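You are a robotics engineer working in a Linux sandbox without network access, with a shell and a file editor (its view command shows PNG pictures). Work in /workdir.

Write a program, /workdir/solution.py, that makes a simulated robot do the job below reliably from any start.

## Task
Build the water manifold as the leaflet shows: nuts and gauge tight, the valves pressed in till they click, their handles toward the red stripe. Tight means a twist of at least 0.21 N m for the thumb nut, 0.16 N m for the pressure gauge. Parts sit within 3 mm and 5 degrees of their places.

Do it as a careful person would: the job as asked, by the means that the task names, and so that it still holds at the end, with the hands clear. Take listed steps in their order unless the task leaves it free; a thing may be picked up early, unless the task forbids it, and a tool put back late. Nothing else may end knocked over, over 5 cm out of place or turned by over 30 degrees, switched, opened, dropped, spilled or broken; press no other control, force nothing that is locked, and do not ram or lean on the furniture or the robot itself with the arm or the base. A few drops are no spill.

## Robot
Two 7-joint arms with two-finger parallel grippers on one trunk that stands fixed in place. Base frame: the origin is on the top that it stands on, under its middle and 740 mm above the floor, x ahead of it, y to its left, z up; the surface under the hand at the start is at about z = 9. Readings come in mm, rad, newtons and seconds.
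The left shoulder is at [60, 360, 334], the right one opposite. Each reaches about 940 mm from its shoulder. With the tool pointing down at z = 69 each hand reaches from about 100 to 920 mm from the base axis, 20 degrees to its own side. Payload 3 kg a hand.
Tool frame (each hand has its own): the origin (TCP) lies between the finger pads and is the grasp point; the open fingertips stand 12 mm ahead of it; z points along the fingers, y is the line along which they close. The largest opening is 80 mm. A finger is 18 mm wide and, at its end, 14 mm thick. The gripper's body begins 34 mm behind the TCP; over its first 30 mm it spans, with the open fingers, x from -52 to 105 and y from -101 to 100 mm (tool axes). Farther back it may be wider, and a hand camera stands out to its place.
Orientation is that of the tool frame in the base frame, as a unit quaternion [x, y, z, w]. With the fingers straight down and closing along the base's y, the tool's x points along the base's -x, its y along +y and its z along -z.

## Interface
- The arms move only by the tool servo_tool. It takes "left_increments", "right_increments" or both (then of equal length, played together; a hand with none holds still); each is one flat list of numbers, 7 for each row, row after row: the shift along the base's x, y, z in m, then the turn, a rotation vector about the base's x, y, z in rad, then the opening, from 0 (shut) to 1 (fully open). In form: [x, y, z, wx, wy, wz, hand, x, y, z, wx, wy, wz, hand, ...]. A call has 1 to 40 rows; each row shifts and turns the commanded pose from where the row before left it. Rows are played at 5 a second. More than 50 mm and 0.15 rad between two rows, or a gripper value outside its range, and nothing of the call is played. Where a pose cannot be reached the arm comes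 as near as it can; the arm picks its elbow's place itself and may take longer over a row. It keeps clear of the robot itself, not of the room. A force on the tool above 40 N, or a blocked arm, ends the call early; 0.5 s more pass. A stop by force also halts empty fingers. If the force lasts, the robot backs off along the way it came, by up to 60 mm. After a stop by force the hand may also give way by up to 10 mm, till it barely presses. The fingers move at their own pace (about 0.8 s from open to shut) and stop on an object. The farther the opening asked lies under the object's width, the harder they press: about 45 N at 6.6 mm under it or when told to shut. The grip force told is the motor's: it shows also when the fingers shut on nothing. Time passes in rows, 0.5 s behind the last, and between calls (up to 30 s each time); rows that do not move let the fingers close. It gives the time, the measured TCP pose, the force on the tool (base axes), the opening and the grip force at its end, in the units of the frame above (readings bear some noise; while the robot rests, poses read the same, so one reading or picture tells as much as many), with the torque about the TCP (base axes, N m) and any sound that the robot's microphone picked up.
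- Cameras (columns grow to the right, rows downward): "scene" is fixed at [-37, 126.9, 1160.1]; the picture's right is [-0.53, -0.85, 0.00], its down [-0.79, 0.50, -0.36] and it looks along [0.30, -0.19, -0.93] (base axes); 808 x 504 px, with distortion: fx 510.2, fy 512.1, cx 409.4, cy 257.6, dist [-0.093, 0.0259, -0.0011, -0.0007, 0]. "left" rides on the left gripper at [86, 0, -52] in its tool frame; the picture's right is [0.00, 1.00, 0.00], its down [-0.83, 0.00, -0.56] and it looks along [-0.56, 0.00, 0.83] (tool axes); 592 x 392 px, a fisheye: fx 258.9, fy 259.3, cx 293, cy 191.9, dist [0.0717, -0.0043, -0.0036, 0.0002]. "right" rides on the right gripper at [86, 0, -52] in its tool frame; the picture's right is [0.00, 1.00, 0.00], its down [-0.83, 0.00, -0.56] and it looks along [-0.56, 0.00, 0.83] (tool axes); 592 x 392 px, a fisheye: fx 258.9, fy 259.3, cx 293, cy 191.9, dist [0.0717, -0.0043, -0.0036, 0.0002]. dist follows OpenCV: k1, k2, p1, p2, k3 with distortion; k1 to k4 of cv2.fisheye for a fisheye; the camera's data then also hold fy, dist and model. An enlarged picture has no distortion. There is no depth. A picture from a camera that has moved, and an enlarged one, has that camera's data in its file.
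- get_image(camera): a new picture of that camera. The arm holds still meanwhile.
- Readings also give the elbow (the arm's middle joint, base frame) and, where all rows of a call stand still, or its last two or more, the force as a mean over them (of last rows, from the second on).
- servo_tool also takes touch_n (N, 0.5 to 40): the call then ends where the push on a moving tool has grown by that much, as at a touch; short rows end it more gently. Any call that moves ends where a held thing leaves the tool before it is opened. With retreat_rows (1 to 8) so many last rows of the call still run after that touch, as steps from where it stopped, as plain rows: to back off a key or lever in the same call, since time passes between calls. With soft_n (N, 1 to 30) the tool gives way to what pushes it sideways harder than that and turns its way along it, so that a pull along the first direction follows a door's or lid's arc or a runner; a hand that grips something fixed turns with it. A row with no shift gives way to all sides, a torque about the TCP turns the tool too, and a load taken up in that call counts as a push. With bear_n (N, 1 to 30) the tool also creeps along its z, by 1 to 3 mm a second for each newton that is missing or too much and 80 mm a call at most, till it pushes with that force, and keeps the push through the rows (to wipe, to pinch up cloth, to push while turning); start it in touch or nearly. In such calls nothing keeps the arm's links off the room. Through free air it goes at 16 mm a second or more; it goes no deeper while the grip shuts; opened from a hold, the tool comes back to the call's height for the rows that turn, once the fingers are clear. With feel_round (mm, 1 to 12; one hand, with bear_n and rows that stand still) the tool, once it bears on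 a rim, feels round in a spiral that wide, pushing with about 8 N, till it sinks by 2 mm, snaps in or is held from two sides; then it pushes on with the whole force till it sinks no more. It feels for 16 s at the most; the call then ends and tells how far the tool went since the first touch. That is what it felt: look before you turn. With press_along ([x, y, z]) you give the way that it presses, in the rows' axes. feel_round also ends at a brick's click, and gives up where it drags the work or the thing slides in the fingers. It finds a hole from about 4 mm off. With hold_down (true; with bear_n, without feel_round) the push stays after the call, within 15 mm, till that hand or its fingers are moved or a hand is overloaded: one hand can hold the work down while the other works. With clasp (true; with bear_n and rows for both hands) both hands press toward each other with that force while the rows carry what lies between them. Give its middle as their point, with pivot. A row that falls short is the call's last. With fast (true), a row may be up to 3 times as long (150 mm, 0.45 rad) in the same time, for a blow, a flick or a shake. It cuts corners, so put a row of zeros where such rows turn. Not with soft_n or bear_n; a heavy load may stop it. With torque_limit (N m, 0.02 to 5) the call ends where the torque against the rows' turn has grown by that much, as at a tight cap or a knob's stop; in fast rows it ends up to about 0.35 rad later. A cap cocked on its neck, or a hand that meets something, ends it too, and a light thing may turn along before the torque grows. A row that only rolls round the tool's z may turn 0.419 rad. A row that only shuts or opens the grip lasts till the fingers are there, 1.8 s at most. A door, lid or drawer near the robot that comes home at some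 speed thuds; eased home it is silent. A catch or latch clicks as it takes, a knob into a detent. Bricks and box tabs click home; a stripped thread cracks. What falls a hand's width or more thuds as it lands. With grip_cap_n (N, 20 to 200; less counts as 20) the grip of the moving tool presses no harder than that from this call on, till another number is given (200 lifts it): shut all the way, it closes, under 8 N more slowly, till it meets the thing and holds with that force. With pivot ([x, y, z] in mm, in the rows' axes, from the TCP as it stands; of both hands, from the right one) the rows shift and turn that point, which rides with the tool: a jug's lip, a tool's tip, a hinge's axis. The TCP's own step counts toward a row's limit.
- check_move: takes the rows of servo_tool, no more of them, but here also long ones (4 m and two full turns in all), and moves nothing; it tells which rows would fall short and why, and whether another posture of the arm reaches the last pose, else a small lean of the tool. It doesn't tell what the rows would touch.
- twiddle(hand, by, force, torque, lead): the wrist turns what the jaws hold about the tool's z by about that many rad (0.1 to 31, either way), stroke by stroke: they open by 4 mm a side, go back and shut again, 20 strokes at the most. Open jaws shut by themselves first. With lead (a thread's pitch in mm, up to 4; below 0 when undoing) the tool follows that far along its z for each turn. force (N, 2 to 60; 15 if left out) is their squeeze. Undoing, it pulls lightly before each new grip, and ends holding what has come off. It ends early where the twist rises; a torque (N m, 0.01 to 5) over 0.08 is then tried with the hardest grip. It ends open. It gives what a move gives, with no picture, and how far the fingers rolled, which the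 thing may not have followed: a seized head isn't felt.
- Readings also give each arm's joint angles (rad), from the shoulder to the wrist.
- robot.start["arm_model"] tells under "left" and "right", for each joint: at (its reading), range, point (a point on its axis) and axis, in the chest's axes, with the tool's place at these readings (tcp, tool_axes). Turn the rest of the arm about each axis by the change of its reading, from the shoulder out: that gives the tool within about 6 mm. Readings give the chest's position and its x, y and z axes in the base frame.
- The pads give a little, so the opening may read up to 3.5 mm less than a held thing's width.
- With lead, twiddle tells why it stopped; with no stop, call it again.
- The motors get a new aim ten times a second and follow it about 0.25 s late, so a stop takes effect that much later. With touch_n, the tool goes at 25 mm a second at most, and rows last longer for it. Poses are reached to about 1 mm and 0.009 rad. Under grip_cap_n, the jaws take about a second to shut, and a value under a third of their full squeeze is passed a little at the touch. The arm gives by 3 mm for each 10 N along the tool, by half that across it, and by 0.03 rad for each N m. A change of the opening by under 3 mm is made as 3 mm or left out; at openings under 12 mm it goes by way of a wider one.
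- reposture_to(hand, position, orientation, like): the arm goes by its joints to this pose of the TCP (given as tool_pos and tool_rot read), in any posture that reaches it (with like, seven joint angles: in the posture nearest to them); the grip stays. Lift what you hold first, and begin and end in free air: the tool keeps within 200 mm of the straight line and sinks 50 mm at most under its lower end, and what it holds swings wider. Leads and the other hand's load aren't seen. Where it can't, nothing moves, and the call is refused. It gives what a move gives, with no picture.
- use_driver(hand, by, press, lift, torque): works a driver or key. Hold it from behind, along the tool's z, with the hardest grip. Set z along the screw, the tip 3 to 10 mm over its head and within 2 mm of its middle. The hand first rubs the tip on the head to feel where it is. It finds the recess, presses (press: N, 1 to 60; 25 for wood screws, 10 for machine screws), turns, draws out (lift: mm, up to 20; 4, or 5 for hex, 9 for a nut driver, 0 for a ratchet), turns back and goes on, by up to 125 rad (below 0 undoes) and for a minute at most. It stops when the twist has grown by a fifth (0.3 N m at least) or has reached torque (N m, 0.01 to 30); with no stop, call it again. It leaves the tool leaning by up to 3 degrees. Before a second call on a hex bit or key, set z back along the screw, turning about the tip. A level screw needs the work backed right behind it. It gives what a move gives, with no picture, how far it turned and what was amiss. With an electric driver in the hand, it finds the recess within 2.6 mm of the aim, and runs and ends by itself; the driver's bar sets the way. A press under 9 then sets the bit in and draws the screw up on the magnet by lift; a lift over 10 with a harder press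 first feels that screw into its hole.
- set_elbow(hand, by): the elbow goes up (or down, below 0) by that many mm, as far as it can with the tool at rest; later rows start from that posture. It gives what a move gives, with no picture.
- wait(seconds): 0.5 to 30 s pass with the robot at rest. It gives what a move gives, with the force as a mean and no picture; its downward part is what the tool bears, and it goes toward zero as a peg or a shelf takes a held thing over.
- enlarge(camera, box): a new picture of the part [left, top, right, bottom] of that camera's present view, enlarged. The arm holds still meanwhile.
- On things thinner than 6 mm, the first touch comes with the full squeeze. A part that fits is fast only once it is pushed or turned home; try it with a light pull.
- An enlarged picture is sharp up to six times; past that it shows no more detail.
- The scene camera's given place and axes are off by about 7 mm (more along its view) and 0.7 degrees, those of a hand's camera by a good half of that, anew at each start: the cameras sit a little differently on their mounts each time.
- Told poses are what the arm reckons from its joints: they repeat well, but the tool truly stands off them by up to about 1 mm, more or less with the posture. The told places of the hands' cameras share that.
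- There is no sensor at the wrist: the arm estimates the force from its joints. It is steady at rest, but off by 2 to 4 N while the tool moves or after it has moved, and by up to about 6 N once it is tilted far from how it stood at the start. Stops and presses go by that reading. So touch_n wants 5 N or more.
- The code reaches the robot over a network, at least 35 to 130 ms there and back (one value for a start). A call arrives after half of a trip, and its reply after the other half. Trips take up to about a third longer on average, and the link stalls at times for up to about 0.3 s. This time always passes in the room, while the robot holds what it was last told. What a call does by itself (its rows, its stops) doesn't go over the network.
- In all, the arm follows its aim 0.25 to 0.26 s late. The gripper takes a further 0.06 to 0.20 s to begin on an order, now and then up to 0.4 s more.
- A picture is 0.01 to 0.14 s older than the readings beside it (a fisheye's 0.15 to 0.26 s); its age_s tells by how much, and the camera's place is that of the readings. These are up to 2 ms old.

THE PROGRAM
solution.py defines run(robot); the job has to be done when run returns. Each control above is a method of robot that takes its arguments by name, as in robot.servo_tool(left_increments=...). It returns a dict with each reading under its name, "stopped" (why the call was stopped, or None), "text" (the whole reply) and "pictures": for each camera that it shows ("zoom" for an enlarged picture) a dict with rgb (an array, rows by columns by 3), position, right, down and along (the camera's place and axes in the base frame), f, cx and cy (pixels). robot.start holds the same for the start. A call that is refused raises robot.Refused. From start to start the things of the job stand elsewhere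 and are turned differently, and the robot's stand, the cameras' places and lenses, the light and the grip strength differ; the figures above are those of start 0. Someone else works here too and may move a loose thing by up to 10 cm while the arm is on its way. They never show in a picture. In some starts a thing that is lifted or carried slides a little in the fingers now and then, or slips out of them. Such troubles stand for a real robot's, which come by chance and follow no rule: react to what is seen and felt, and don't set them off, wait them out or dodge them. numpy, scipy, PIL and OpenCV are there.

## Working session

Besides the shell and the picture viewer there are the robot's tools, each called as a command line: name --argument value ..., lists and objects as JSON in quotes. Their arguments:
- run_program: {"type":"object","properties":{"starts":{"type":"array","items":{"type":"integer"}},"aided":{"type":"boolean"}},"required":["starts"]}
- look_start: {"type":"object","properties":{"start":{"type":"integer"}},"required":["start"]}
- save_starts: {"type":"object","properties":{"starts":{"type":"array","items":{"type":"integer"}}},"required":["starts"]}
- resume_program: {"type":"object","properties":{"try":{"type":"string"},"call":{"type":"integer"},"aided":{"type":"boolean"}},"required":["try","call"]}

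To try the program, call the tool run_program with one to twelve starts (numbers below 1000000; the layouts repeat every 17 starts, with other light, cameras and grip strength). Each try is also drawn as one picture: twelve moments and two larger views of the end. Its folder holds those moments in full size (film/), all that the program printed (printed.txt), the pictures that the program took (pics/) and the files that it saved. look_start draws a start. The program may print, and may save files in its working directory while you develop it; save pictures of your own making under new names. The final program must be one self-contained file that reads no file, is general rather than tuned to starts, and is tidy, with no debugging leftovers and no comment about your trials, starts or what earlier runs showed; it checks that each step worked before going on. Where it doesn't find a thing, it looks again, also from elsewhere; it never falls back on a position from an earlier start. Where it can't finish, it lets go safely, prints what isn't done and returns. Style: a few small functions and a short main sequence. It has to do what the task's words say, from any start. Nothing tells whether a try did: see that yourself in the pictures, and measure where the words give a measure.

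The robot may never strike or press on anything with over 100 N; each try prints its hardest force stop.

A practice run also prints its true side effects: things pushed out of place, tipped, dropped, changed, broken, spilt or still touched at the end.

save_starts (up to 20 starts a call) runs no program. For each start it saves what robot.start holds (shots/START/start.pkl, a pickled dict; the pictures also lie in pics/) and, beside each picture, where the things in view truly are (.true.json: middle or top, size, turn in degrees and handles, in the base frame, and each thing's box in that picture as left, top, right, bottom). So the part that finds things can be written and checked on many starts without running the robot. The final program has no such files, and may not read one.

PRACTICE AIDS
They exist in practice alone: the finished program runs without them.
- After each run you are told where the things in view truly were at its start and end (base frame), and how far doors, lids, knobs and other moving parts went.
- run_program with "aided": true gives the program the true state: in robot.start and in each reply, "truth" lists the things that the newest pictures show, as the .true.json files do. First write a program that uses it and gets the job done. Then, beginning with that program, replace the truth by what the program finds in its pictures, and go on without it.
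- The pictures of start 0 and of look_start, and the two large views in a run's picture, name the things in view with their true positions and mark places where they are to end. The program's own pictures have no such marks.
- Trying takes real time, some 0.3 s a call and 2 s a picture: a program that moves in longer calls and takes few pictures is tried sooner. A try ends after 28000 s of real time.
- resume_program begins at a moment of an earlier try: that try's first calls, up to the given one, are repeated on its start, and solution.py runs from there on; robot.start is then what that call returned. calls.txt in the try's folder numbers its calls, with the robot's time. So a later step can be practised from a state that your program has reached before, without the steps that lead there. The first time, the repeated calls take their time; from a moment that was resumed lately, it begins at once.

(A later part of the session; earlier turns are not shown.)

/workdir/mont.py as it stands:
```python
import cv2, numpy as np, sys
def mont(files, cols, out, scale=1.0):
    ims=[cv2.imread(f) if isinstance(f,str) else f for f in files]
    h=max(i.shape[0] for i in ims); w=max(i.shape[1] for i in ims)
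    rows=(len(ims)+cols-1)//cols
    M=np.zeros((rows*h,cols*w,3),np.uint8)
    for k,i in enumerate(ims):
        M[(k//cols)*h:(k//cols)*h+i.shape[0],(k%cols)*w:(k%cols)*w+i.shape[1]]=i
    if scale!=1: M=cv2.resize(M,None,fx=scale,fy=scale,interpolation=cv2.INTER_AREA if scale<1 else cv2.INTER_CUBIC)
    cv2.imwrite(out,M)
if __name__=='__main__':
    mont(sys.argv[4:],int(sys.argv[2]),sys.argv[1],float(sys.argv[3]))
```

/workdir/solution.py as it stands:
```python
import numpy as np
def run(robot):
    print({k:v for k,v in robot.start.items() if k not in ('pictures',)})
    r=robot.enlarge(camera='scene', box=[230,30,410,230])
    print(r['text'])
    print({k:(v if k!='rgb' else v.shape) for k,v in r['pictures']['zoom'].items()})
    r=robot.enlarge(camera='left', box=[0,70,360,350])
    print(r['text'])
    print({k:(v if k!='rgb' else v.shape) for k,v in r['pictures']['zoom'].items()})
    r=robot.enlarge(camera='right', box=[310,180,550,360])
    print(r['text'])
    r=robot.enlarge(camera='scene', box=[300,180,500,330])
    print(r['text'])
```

View /workdir/pics/m1.png

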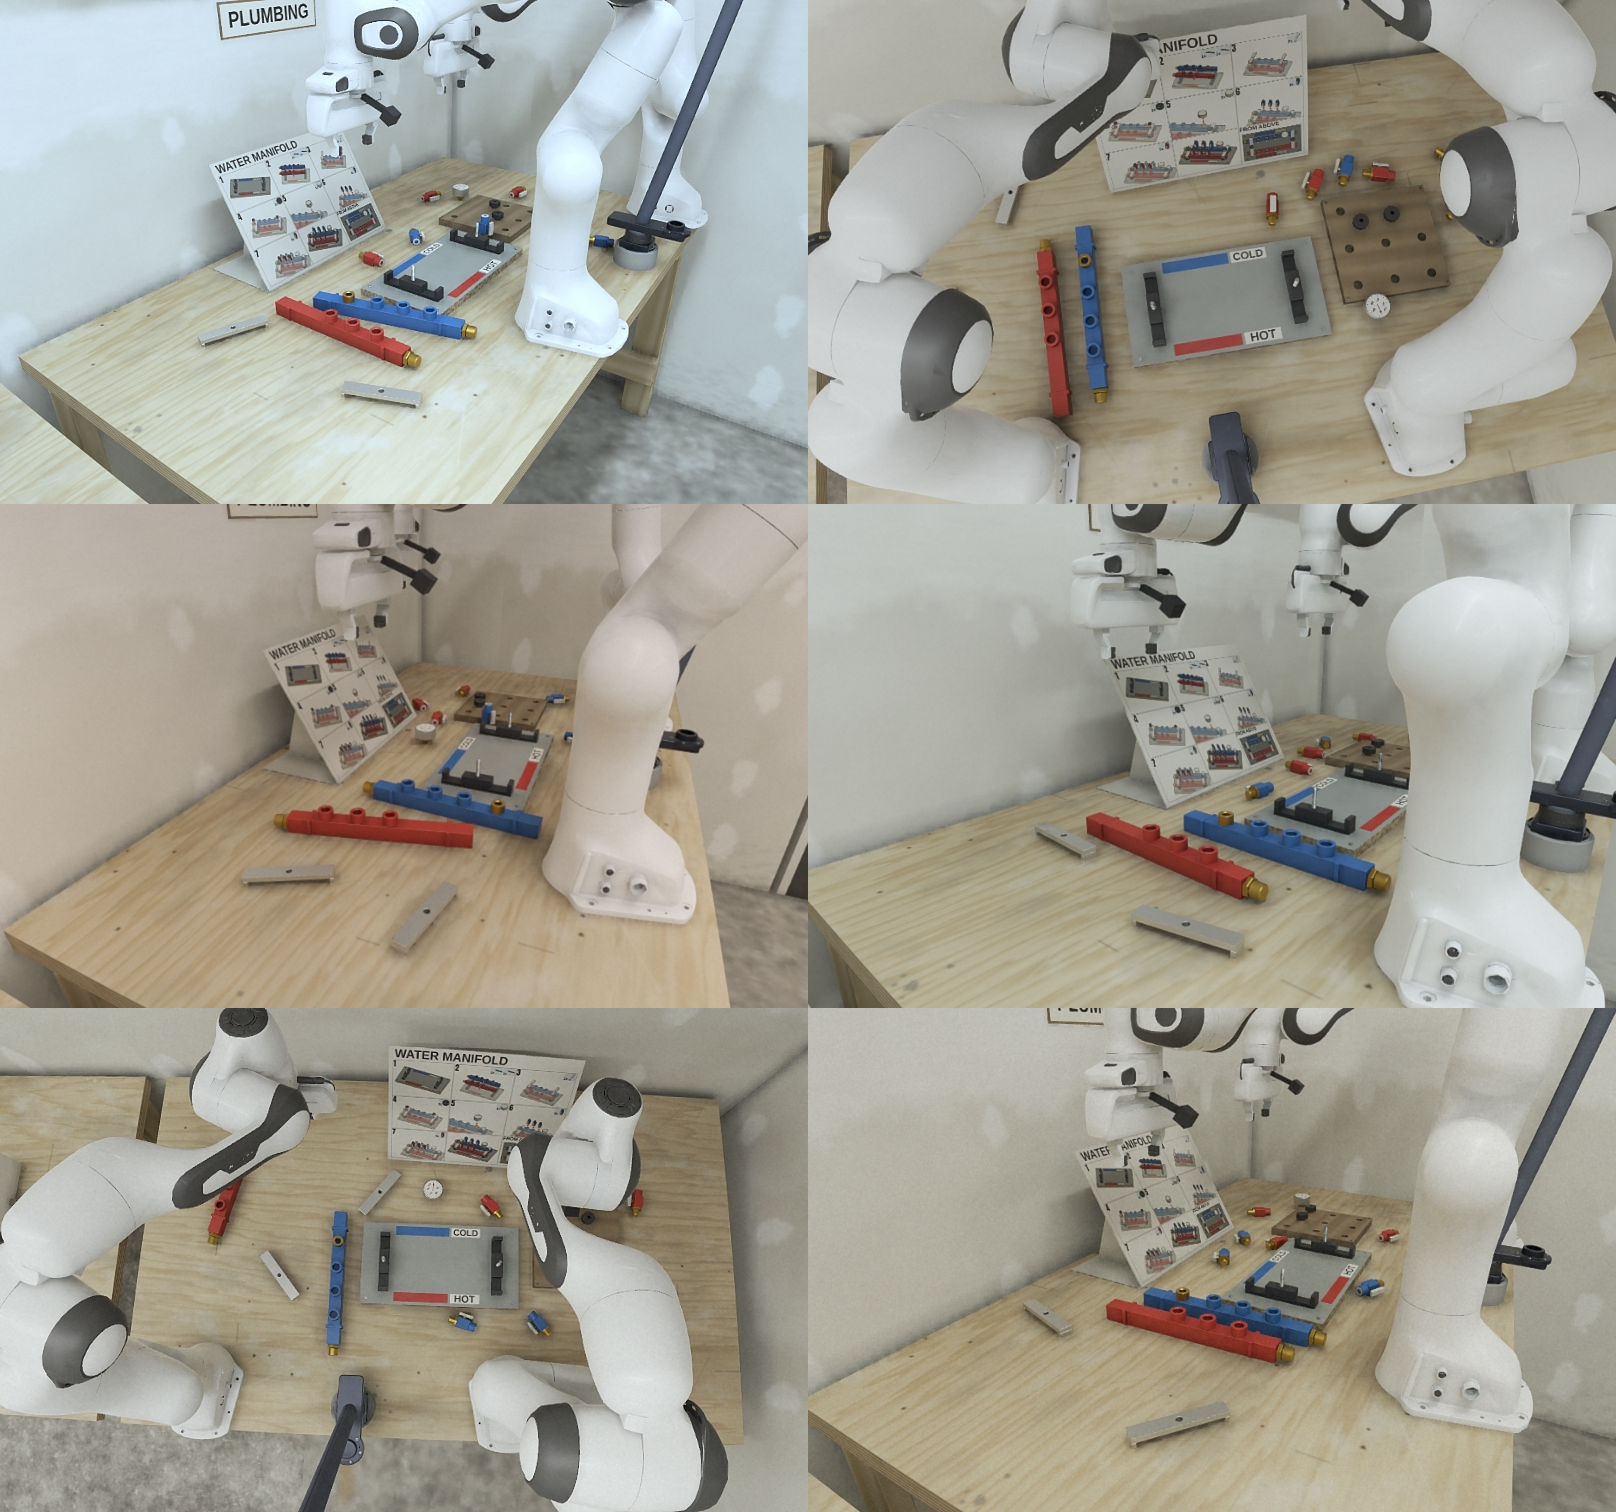

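View /workdir/pics/m2.png

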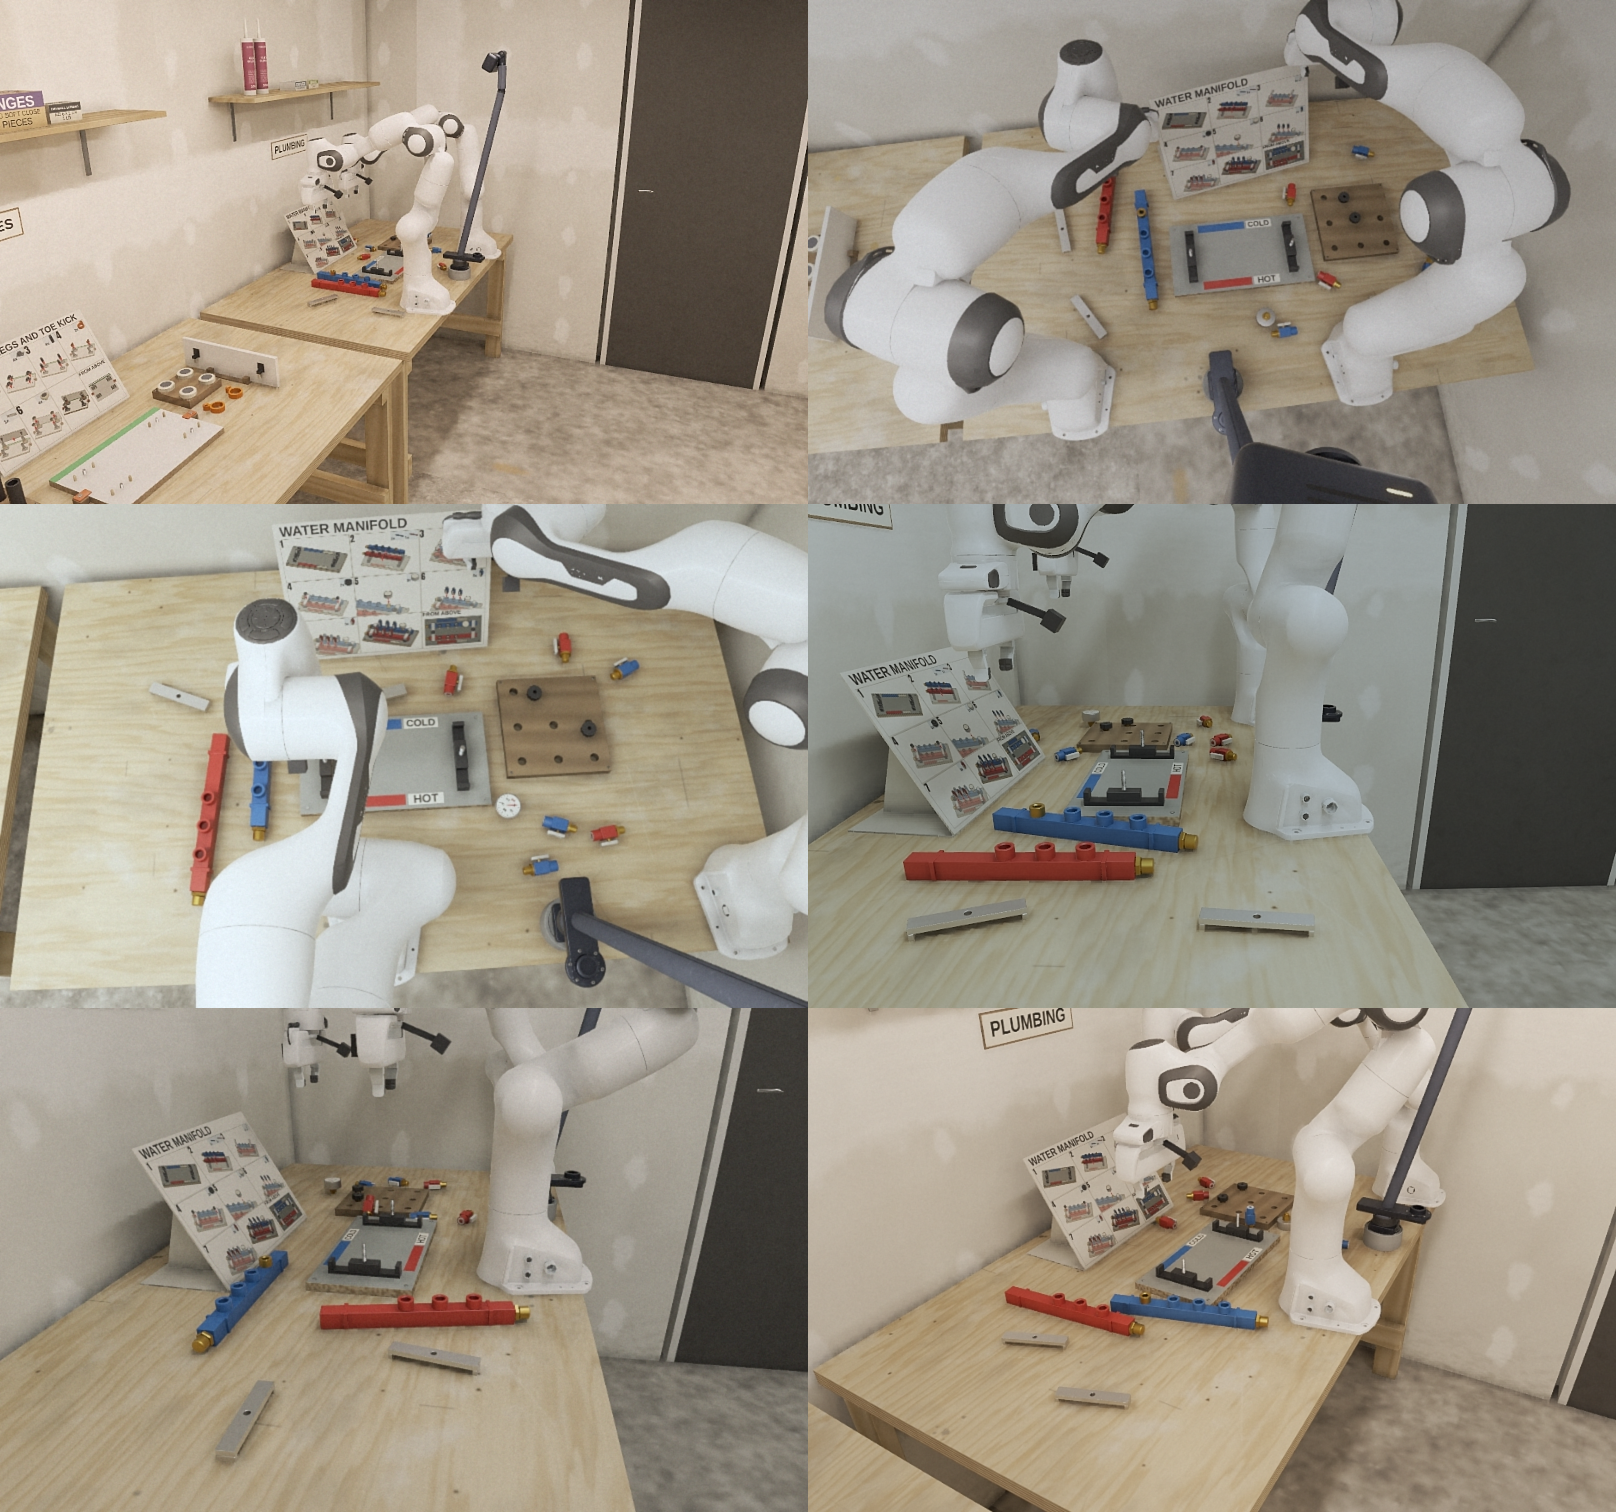

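View /workdir/pics/m3.png

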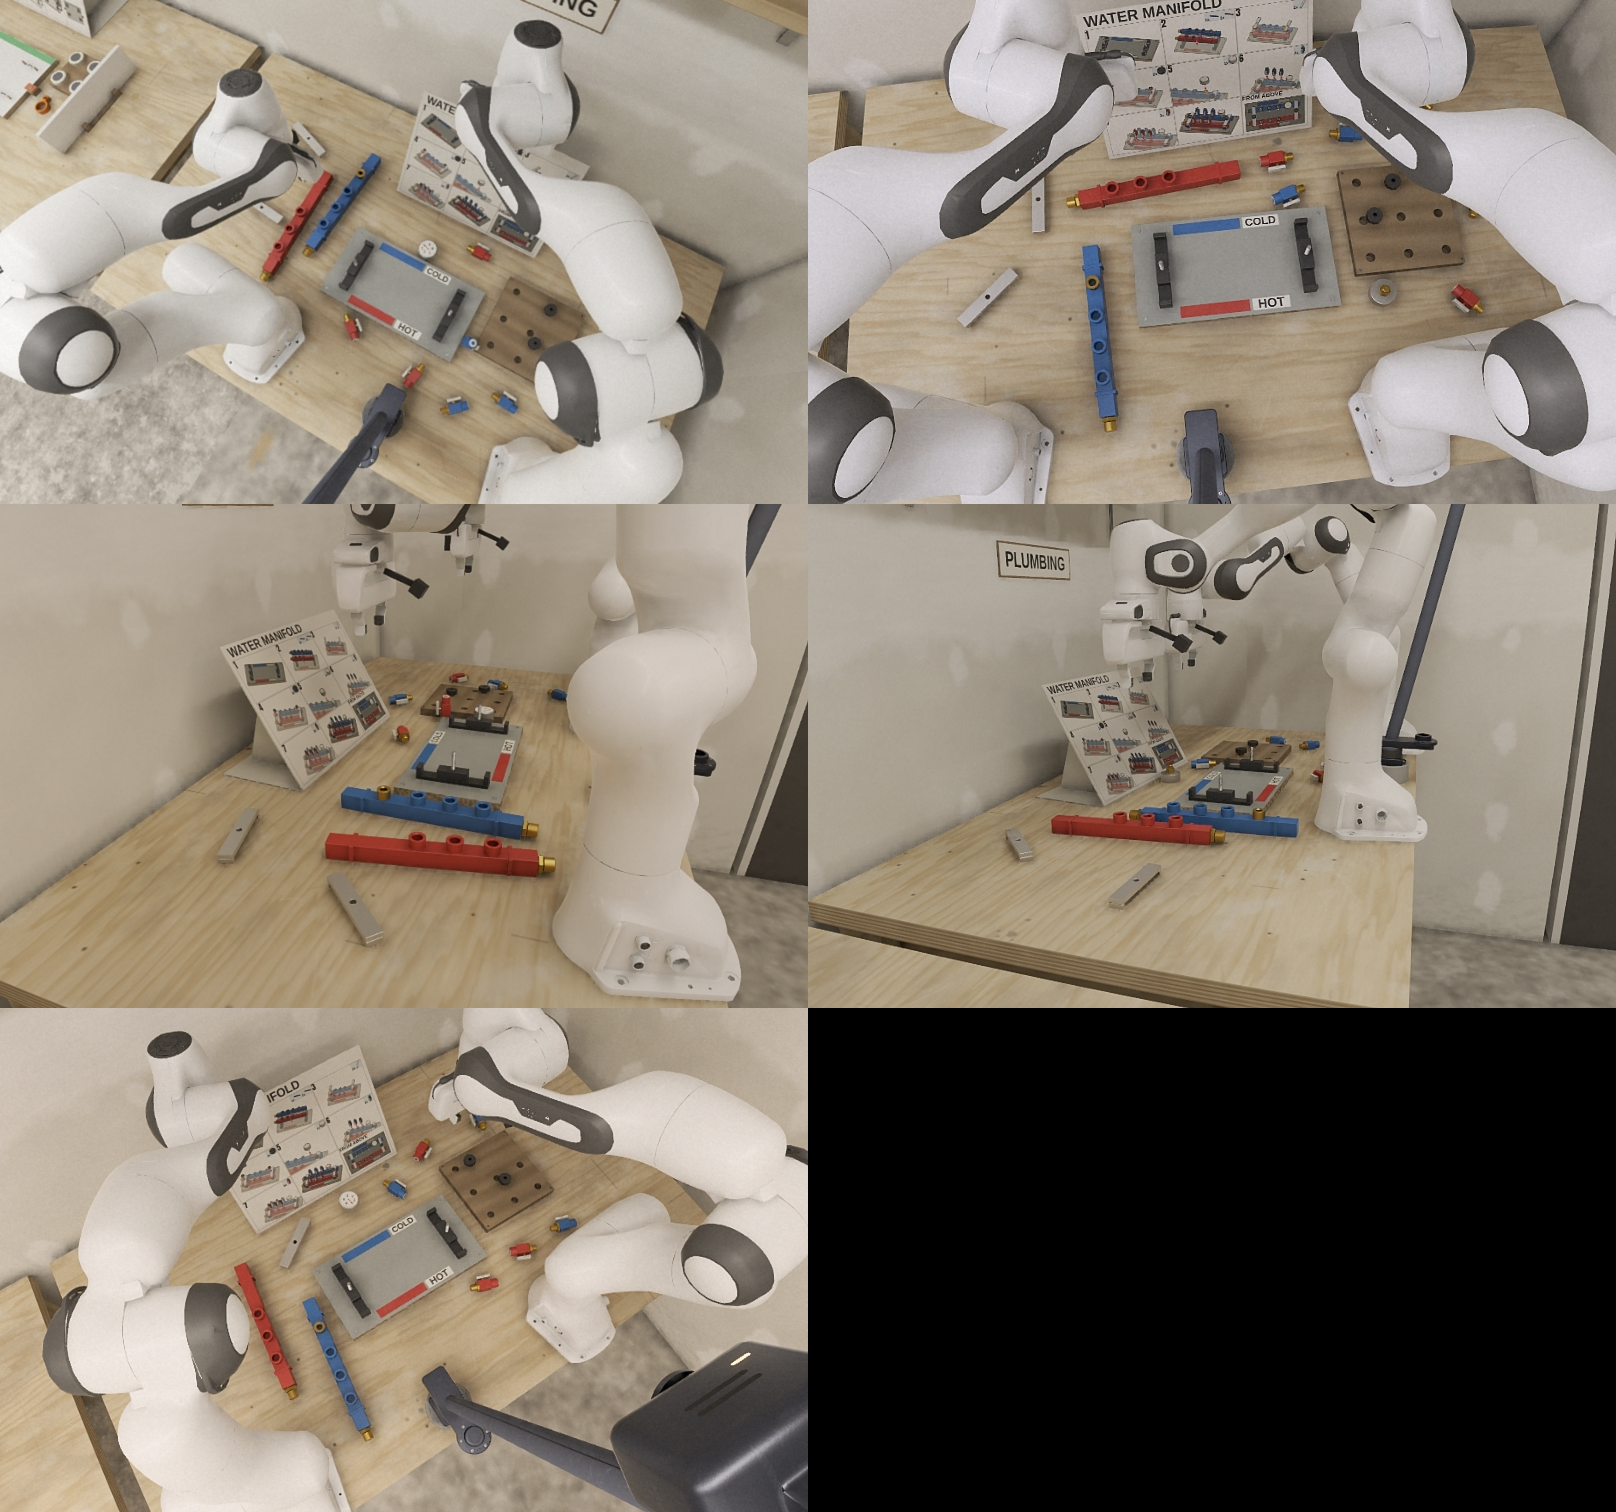

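```bash
cd /workdir; cat > lib0.py <<'EOF'
import numpy as np, cv2
from scipy.spatial.transform import Rotation as Rot
DOWN=np.array([[-1,0,0],[0,1,0],[0,0,-1.]])
def rz(a): return Rot.from_rotvec([0,0,a]).as_matrix()
def rv(v): return Rot.from_rotvec(v).as_matrix()
class B:
    def __init__(s,robot):
        s.r=robot; s.last=robot.start; s.g={h:min(1,robot.start[h+'_finger_gap']/80) for h in('left','right')}
    def pos(s,h): return np.array(s.last[h+'_tool_pos'],float)
    def rot(s,h): return Rot.from_quat(s.last[h+'_tool_rot']).as_matrix()
    def rows(s,h,rows,**k):
        r=s.r.servo_tool(**{h+'_increments':[float(x) for x in np.ravel(rows)]},**k); s.last={**s.last,**r}; return r
    def move(s,h,p=None,R=None,g=None,step=45,**k):
        p=s.pos(h) if p is None else np.array(p,float); R=s.rot(h) if R is None else R
        if g is not None: s.g[h]=g
        d=p-s.pos(h); w=Rot.from_matrix(R@s.rot(h).T).as_rotvec()
        n=int(max(1,np.ceil(np.linalg.norm(d)/step),np.ceil(np.linalg.norm(w)/.14)))
        return s.rows(h,[[*(d/n/1000),*(w/n),s.g[h]]]*n,**k)
    def zoom(s,h,p,half=40):
        pic=s.r.get_image(camera=h)['pictures'][h]
        u=project(pic,np.array([p],float))[0]
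        return s.r.enlarge(camera=h,box=[int(u[0]-half),int(u[1]-half),int(u[0]+half),int(u[1]+half)])
def project(pic,P):
    d=np.asarray(P,float)-pic['position']
    x,y,z=d@pic['right'],d@pic['down'],d@pic['along']
    if pic.get('model')=='fisheye':
        r=np.hypot(x,y)+1e-9; t=np.arctan2(r,z); k=pic['dist']
        s=t*(1+k[0]*t**2+k[1]*t**4+k[2]*t**6+k[3]*t**8)/r
        return np.stack([pic['cx']+pic['f']*x*s,pic['cy']+pic['fy']*y*s],-1)
    return np.stack([pic['cx']+pic['f']*x/z,pic['cy']+pic['f']*y/z],-1)
EOF
cat > t1.py <<'EOF'
def run(robot):
    b=B(robot)
    r=b.move('left',[450,350,350]); print(r['text'], r.keys(), r['pictures'].keys())
    R=rv([0,-0.45,0])@DOWN
    r=b.move('right',[520,-41,300],R); print(r['text'])
    r=robot.get_image(camera='right'); print(r['text'],r.keys())
    pic=r['pictures']['right']
    for z,x in ((190,720),(120,678),(50,635)):
        for y in (90,-41,-172):
            u=project(pic,[[x,y,z]])[0]
            r=robot.enlarge(camera='right',box=[int(u[0]-65),int(u[1]-45),int(u[0]+65),int(u[1]+45)]); print(r['text'])
EOF
cat lib0.py t1.py > solution.py
```

```text
(no output)
```

run_program --starts '[0]'

```text
start 0: the program ran to its end; ended at 5 s after 12 calls; force stops 0; side effects: none; picture: runs/003_start0/film.png
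truly, at the start (base frame, mm): hot water manifold middle [370.0, 257.0, 23.0], turned -6.0 degrees; cold water manifold middle [205.0, 161.0, 23.0], turned -7.0 degrees; clamp strap middle [382.0, 422.0, 9.0], turned -145.0 degrees; clamp strap middle [527.0, 97.0, 9.0], turned 37.0 degrees; hot outlet valve middle [202.0, -362.0, 12.0], turned 67.0 degrees; hot outlet valve middle [191.0, -231.0, 12.0], turned -109.0 degrees; hot outlet valve middle [576.0, -316.0, 12.0], turned 119.0 degrees; cold outlet valve middle [210.0, -490.0, 12.0], turned -107.0 degrees; cold outlet valve middle [522.0, -194.0, 12.0], turned -159.0 degrees; cold outlet valve middle [578.0, -493.0, 12.0], turned -16.0 degrees; thumb nut middle [476.0, -390.0, 30.0], turned -97.0 degrees; thumb nut middle [382.0, -434.0, 30.0], turned -70.0 degrees; pressure gauge middle [542.0, -69.0, 21.0], turned -37.0 degrees; manifold leaflet middle [702.0, -41.0, 133.0], turned -89.0 degrees
truly, at the end (base frame, mm): hot water manifold middle [370.0, 257.0, 23.0], turned -6.0 degrees; cold water manifold middle [205.0, 161.0, 23.0], turned -7.0 degrees; clamp strap middle [382.0, 422.0, 9.0], turned -145.0 degrees; clamp strap middle [527.0, 97.0, 9.0], turned 37.0 degrees; hot outlet valve middle [202.0, -362.0, 12.0], turned 67.0 degrees; hot outlet valve middle [191.0, -231.0, 12.0], turned -109.0 degrees; hot outlet valve middle [576.0, -316.0, 12.0], turned 119.0 degrees; cold outlet valve middle [210.0, -490.0, 12.0], turned -107.0 degrees; cold outlet valve middle [522.0, -194.0, 12.0], turned -159.0 degrees; cold outlet valve middle [578.0, -493.0, 12.0], turned -16.0 degrees; thumb nut middle [476.0, -390.0, 30.0], turned -97.0 degrees; thumb nut middle [382.0, -434.0, 30.0], turned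 -70.0 degrees; pressure gauge middle [542.0, -69.0, 21.0], turned -37.0 degrees; manifold leaflet middle [702.0, -41.0, 133.0], turned -89.0 degrees
time_s: 2.0
left_tool_pos: [449.0, 350.3, 349.0]
left_tool_rot: [0.0, 1.0, -0.002, 0.002]
left_contact_force: [-1.4, 0.1, -0.8]
left_torque: [-0.05, -0.1, 0.0]
left_finger_gap: 80.0
left_gripper_force: 0.1
left_joint angles: [0.077, -0.506, -0.049, 2.531, -0.023, 1.114, 0.044]
left_elbow: [-20.1, 370.1, 650.1]
right_tool_pos: [412.1, -313.3, 375.0]
right_tool_rot: [0.0, 1.0, 0.0, 0.0]
right_contact_force: [0.1, 1.2, 1.9]
right_torque: [-0.12, 0.07, -0.08]
right_finger_gap: 80.0
right_gripper_force: 0.1
right_joint angles: [0.04, -0.639, 0.079, 2.56, 0.051, 1.22, 0.086]
right_elbow: [-62.9, -358.9, 637.1]
left joints allow a turn about the tool's z of: [4.538, -2.967]
chest position: [-0.1, -0.1, 334.0]
chest axes: [[1.0, 0.0001, 0.0], [-0.0001, 1.0, 0.0], [0.0, 0.0, 1.0]] dict_keys(['stopped', 'text', 'time_s', 'left_tool_pos', 'left_tool_rot', 'left_contact_force', 'left_torque', 'left_finger_gap', 'left_gripper_force', 'left_joint angles', 'left_elbow', 'right_tool_pos', 'right_tool_rot', 'right_contact_force', 'right_torque', 'right_finger_gap', 'right_gripper_force', 'right_joint angles', 'right_elbow', "left joints allow a turn about the tool's z of", 'chest position', 'chest axes', 'pictures']) dict_keys([])
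time_s: 4.1
left_tool_pos: [449.8, 350.2, 349.5]
left_tool_rot: [0.0, 1.0, 0.0, 0.0]
left_contact_force: [0.3, -0.7, -0.5]
left_torque: [0.02, -0.07, 0.01]
left_finger_gap: 80.0
left_gripper_force: 0.0
left_joint angles: [0.077, -0.503, -0.047, 2.525, -0.024, 1.115, 0.047]
left_elbow: [-19.0, 369.9, 651.1]
right_tool_pos: [519.5, -41.4, 300.0]
right_tool_rot: [-0.002, 0.975, 0.0, 0.224]
right_contact_force: [1.6, 1.7, -1.1]
right_torque: [-0.07, 0.26, 0.0]
right_finger_gap: 80.0
right_gripper_force: 0.1
right_joint angles: [-0.038, -0.077, 0.67, 2.346, -0.44, 0.529, 0.983]
right_elbow: [102.0, -310.2, 653.8]
right joints allow a turn about the tool's z of: [1.047, -4.538]
chest position: [-0.1, -0.1, 334.0]
chest axes: [[1.0, 0.0002, 0.0], [-0.0002, 1.0, 0.0], [0.0, 0.0, 1.0]]
taken dict_keys(['stopped', 'text', 'taken', 'pictures'])
3.80 times; it has an f, cx and cy of its own
4.36 times; it has an f, cx and cy of its own
3.79 times; it has an f, cx and cy of its own
3.82 times; it has an f, cx and cy of its own
4.38 times; it has an f, cx and cy of its own
3.81 times; it has an f, cx and cy of its own
3.56 times; it has an f, cx and cy of its own
4.13 times; it has an f, cx and cy of its own
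3.54 times; it has an f, cx and cy of its own
```

```bash
cd /workdir; ls runs/003_start0/pics; python3 - <<'EOF'
import cv2,glob
from mont import mont
fs=sorted(glob.glob('runs/003_start0/pics/*zoom.png'))
mont([cv2.rotate(cv2.imread(f),cv2.ROTATE_180) for f in fs],3,'pics/m1.png')
EOF
```

```text
000_left.json
000_left.png
000_right.json
000_right.png
000_scene.json
000_scene.png
003_right.json
003_right.png
004_zoom.json
004_zoom.png
005_zoom.json
005_zoom.png
006_zoom.json
006_zoom.png
007_zoom.json
007_zoom.png
008_zoom.json
008_zoom.png
009_zoom.json
009_zoom.png
010_zoom.json
010_zoom.png
011_zoom.json
011_zoom.png
013_zoom.json
013_zoom.png
```

View /workdir/pics/m1.png

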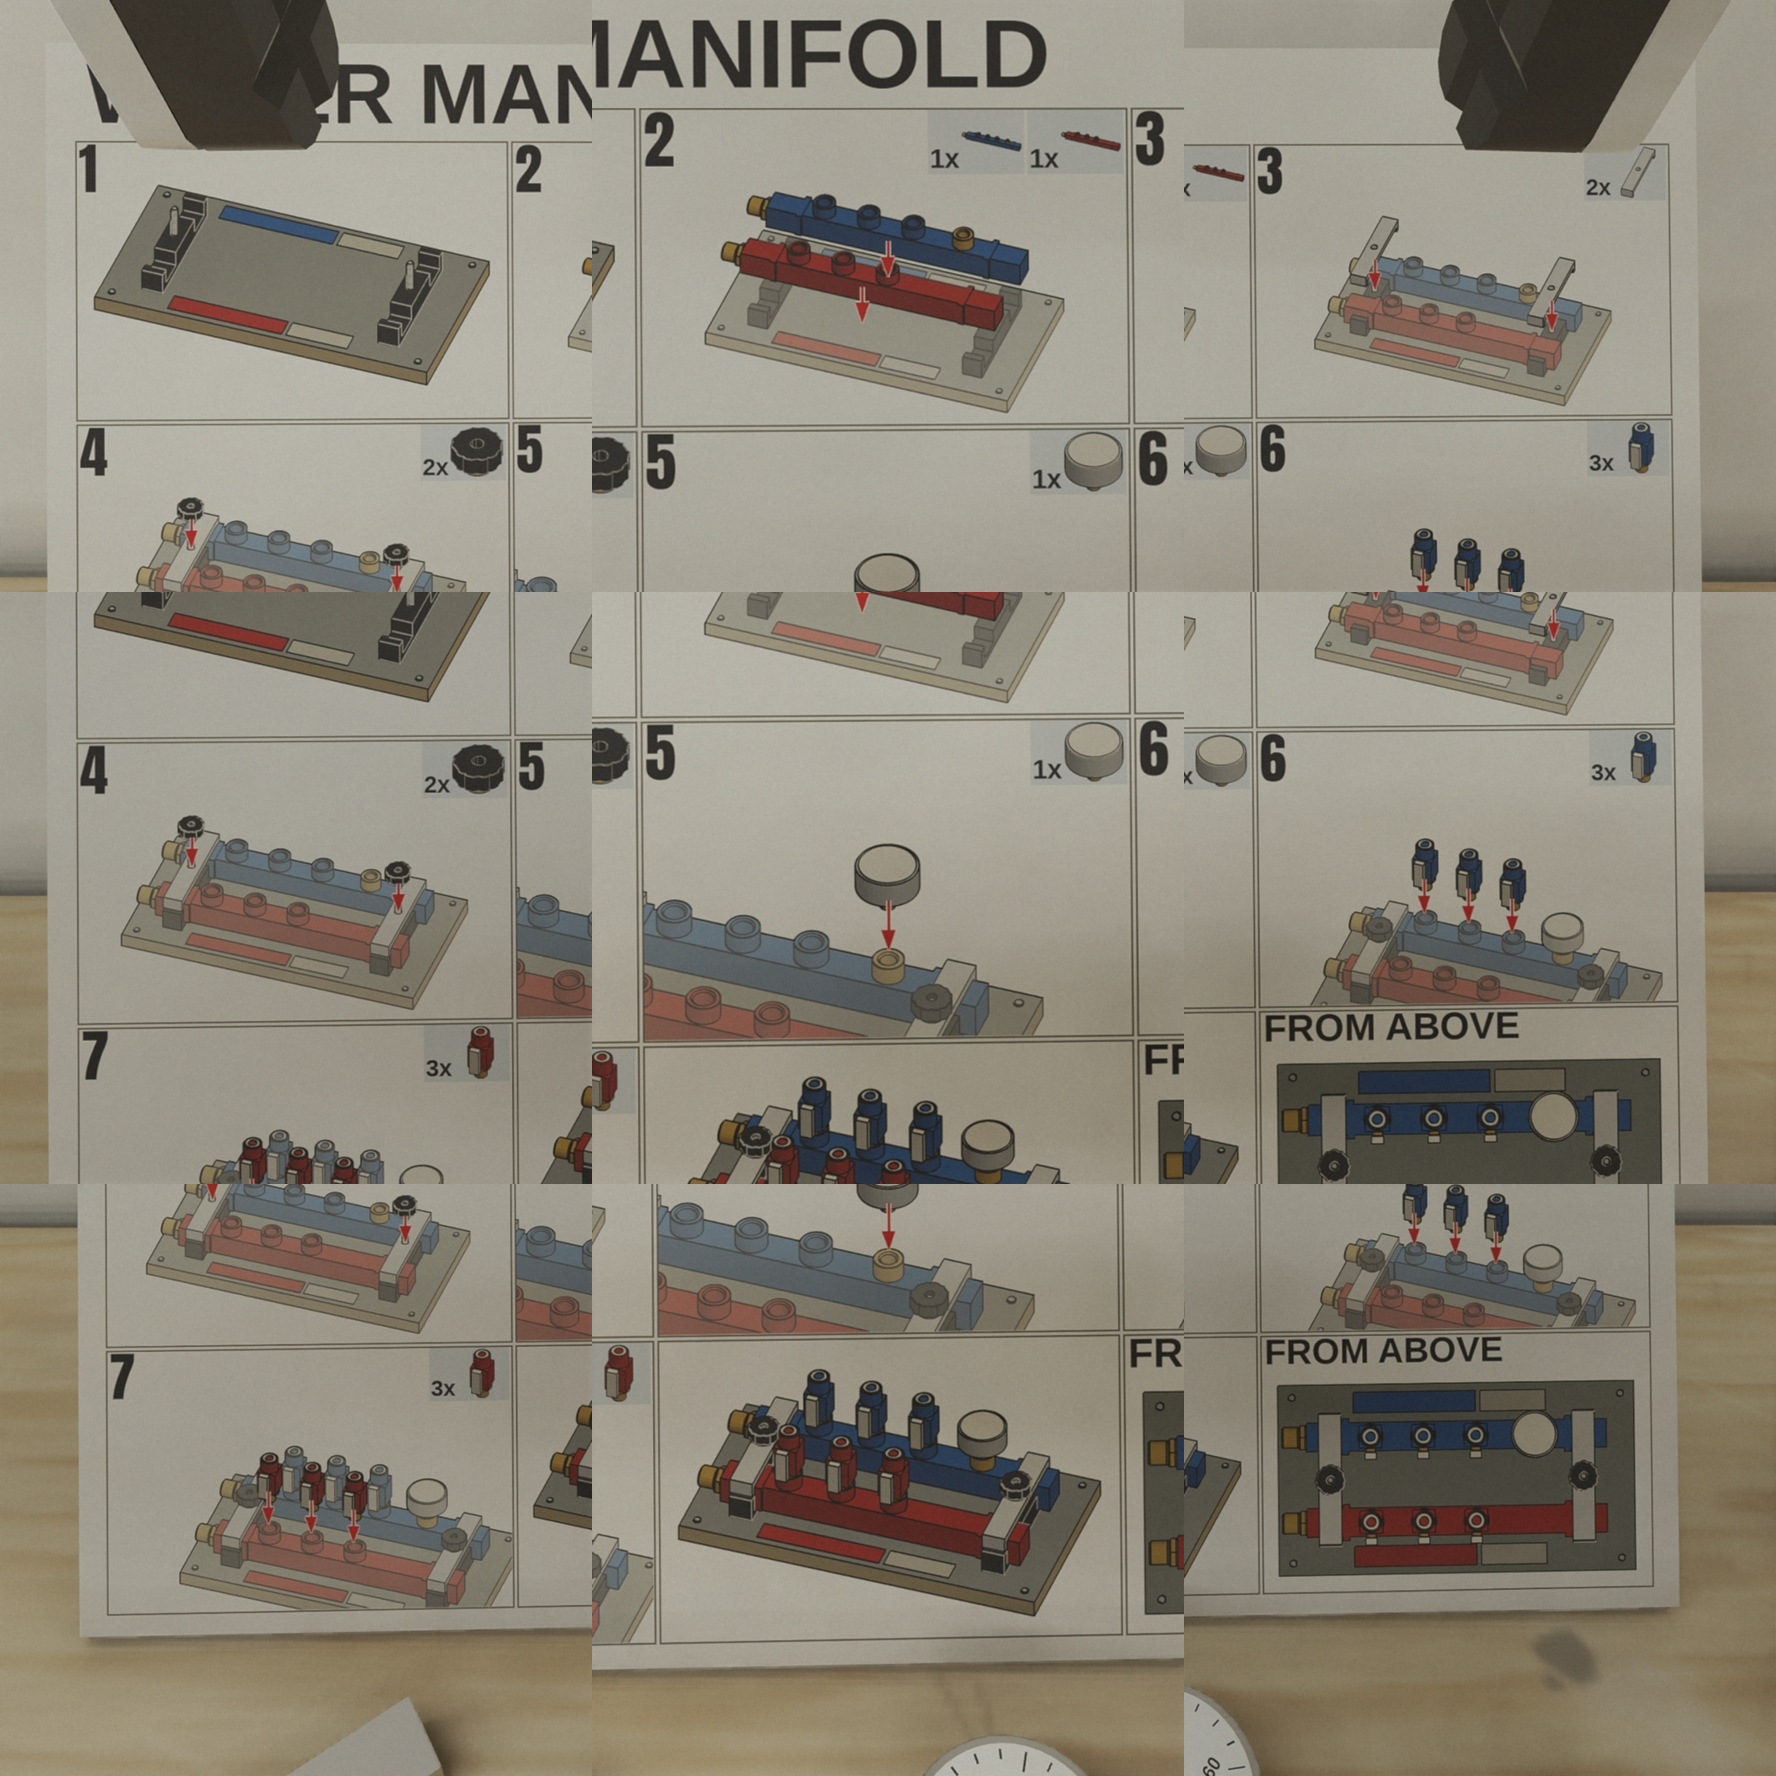

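```bash
cd /workdir; cat >> lib0.py <<'EOF'
CAMP=np.array([86,0,-52.]); CAMA=np.array([-0.5629,0,0.8265])
def view(b,h,target,dist,yaw=0,pitch=0.598,half=60,aim=0.0):
    """camera at dist from target; pitch=0.598 -> camera looks straight down"""
    R=rz(yaw)@rv([0,pitch,0])@DOWN
    a=R@rv([0,aim,0])@CAMA
    p=np.array(target,float)-dist*a-R@CAMP
    up=max(p[2],b.pos(h)[2])
    r=b.move(h,p,R)
    b.rows(h,[[0,0,0,0,0,0,b.g[h]]]*2)
    v=192-259*aim
    r=b.r.enlarge(camera=h,box=[293-half,int(v-half),293+half,int(v+half)])
    print(target,np.round(b.pos(h)-p,1),r['text'])
    return r
EOF
cat > t1.py <<'EOF'
def run(robot):
    b=B(robot)
    b.move('left',[450,350,350])
    h='right'
    b.move(h,[400,-200,300])
    view(b,h,[340,-100,9],330,half=130,pitch=0.3,aim=0.3)
    view(b,h,[340,-228,30],180,half=90,pitch=0.3,aim=0.3)
    view(b,h,[522,-194,12],160,half=65,pitch=0.3,aim=0.3)
    view(b,h,[522,-194,12],160,half=65,pitch=-0.3,aim=0.)
    view(b,h,[542,-69,21],160,half=65,pitch=-0.5,aim=0.)
    view(b,h,[542,-69,42],160,half=65,pitch=0.3,aim=0.3)
    view(b,h,[476,-390,30],160,half=50,pitch=0.3,aim=0.3)
    view(b,h,[476,-390,30],160,half=50,pitch=-0.5,aim=0.)
    b.move(h,[400,-300,300],DOWN)
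    view(b,h,[400,-420,20],260,half=110,pitch=0.3,aim=0.3)
    b.move(h,[400,-400,300],DOWN)
    h='left'
    view(b,h,[527,97,9],200,half=100,pitch=0.3,aim=0.3)
    view(b,h,[527,97,9],200,half=100,pitch=-0.4,aim=0.)
    b.move(h,[400,200,300],DOWN)
    view(b,h,[340,30,30],200,half=100,pitch=-0.3,yaw=-1.57,aim=0.)
EOF
cat lib0.py t1.py > solution.py
cat > zm.py <<'EOF'
import cv2,glob,sys
from mont import mont
fs=sorted(glob.glob(sys.argv[1]+'/pics/*zoom.png'))
a=int(sys.argv[2]); b=int(sys.argv[3])
print(fs[a:b])
mont([cv2.rotate(cv2.imread(f),cv2.ROTATE_180) for f in fs[a:b]],3,'pics/m1.png',float(sys.argv[4]) if len(sys.argv)>4 else 1)
EOF
```

```text
(no output)
```

run_program --starts '[0]'

```text
start 0: the program crashed; ended at 6 s after 5 calls; force stops 0; side effects: none; picture: runs/004_start0/film.png
truly, at the start (base frame, mm): hot water manifold middle [370.0, 257.0, 23.0], turned -6.0 degrees; cold water manifold middle [205.0, 161.0, 23.0], turned -7.0 degrees; clamp strap middle [382.0, 422.0, 9.0], turned -145.0 degrees; clamp strap middle [527.0, 97.0, 9.0], turned 37.0 degrees; hot outlet valve middle [202.0, -362.0, 12.0], turned 67.0 degrees; hot outlet valve middle [191.0, -231.0, 12.0], turned -109.0 degrees; hot outlet valve middle [576.0, -316.0, 12.0], turned 119.0 degrees; cold outlet valve middle [210.0, -490.0, 12.0], turned -107.0 degrees; cold outlet valve middle [522.0, -194.0, 12.0], turned -159.0 degrees; cold outlet valve middle [578.0, -493.0, 12.0], turned -16.0 degrees; thumb nut middle [476.0, -390.0, 30.0], turned -97.0 degrees; thumb nut middle [382.0, -434.0, 30.0], turned -70.0 degrees; pressure gauge middle [542.0, -69.0, 21.0], turned -37.0 degrees; manifold leaflet middle [702.0, -41.0, 133.0],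 turned -89.0 degrees
truly, at the end (base frame, mm): hot water manifold middle [370.0, 257.0, 23.0], turned -6.0 degrees; cold water manifold middle [205.0, 161.0, 23.0], turned -7.0 degrees; clamp strap middle [382.0, 422.0, 9.0], turned -145.0 degrees; clamp strap middle [527.0, 97.0, 9.0], turned 37.0 degrees; hot outlet valve middle [202.0, -362.0, 12.0], turned 67.0 degrees; hot outlet valve middle [191.0, -231.0, 12.0], turned -109.0 degrees; hot outlet valve middle [576.0, -316.0, 12.0], turned 119.0 degrees; cold outlet valve middle [210.0, -490.0, 12.0], turned -107.0 degrees; cold outlet valve middle [522.0, -194.0, 12.0], turned -159.0 degrees; cold outlet valve middle [578.0, -493.0, 12.0], turned -16.0 degrees; thumb nut middle [476.0, -390.0, 30.0], turned -97.0 degrees; thumb nut middle [382.0, -434.0, 30.0], turned -70.0 degrees; pressure gauge middle [542.0, -69.0, 21.0], turned -37.0 degrees; manifold leaflet middle [702.0, -41.0, 133.0], turned -89.0 degrees
Traceback (most recent call last):
  File "solution.py", line 49, in run
    view(b,h,[340,-100,9],330,half=130,pitch=0.3,aim=0.3)
    ~~~~^^^^^^^^^^^^^^^^^^^^^^^^^^^^^^^^^^^^^^^^^^^^^^^^^
  File "solution.py", line 41, in view
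    r=b.r.enlarge(camera=h,box=[293-half,int(v-half),293+half,int(v+half)])
Refused: -15 is not a number from 0 to 392
```

```bash
cd /workdir; python3 zm.py runs/004_start0 0 12
```

```text
[]Traceback (most recent call last):
  File "/workdir/zm.py", line 6, in <module>
    mont([cv2.rotate(cv2.imread(f),cv2.ROTATE_180) for f in fs[a:b]],3,'pics/m1.png',float(sys.argv[4]) if len(sys.argv)>4 else 1)
    ~~~~^^^^^^^^^^^^^^^^^^^^^^^^^^^^^^^^^^^^^^^^^^^^^^^^^^^^^^^^^^^^^^^^^^^^^^^^^^^^^^^^^^^^^^^^^^^^^^^^^^^^^^^^^^^^^^^^^^^^^^^^^^
  File "/workdir/mont.py", line 4, in mont
    h=max(i.shape[0] for i in ims); w=max(i.shape[1] for i in ims)
ValueError: max() iterable argument is empty
```

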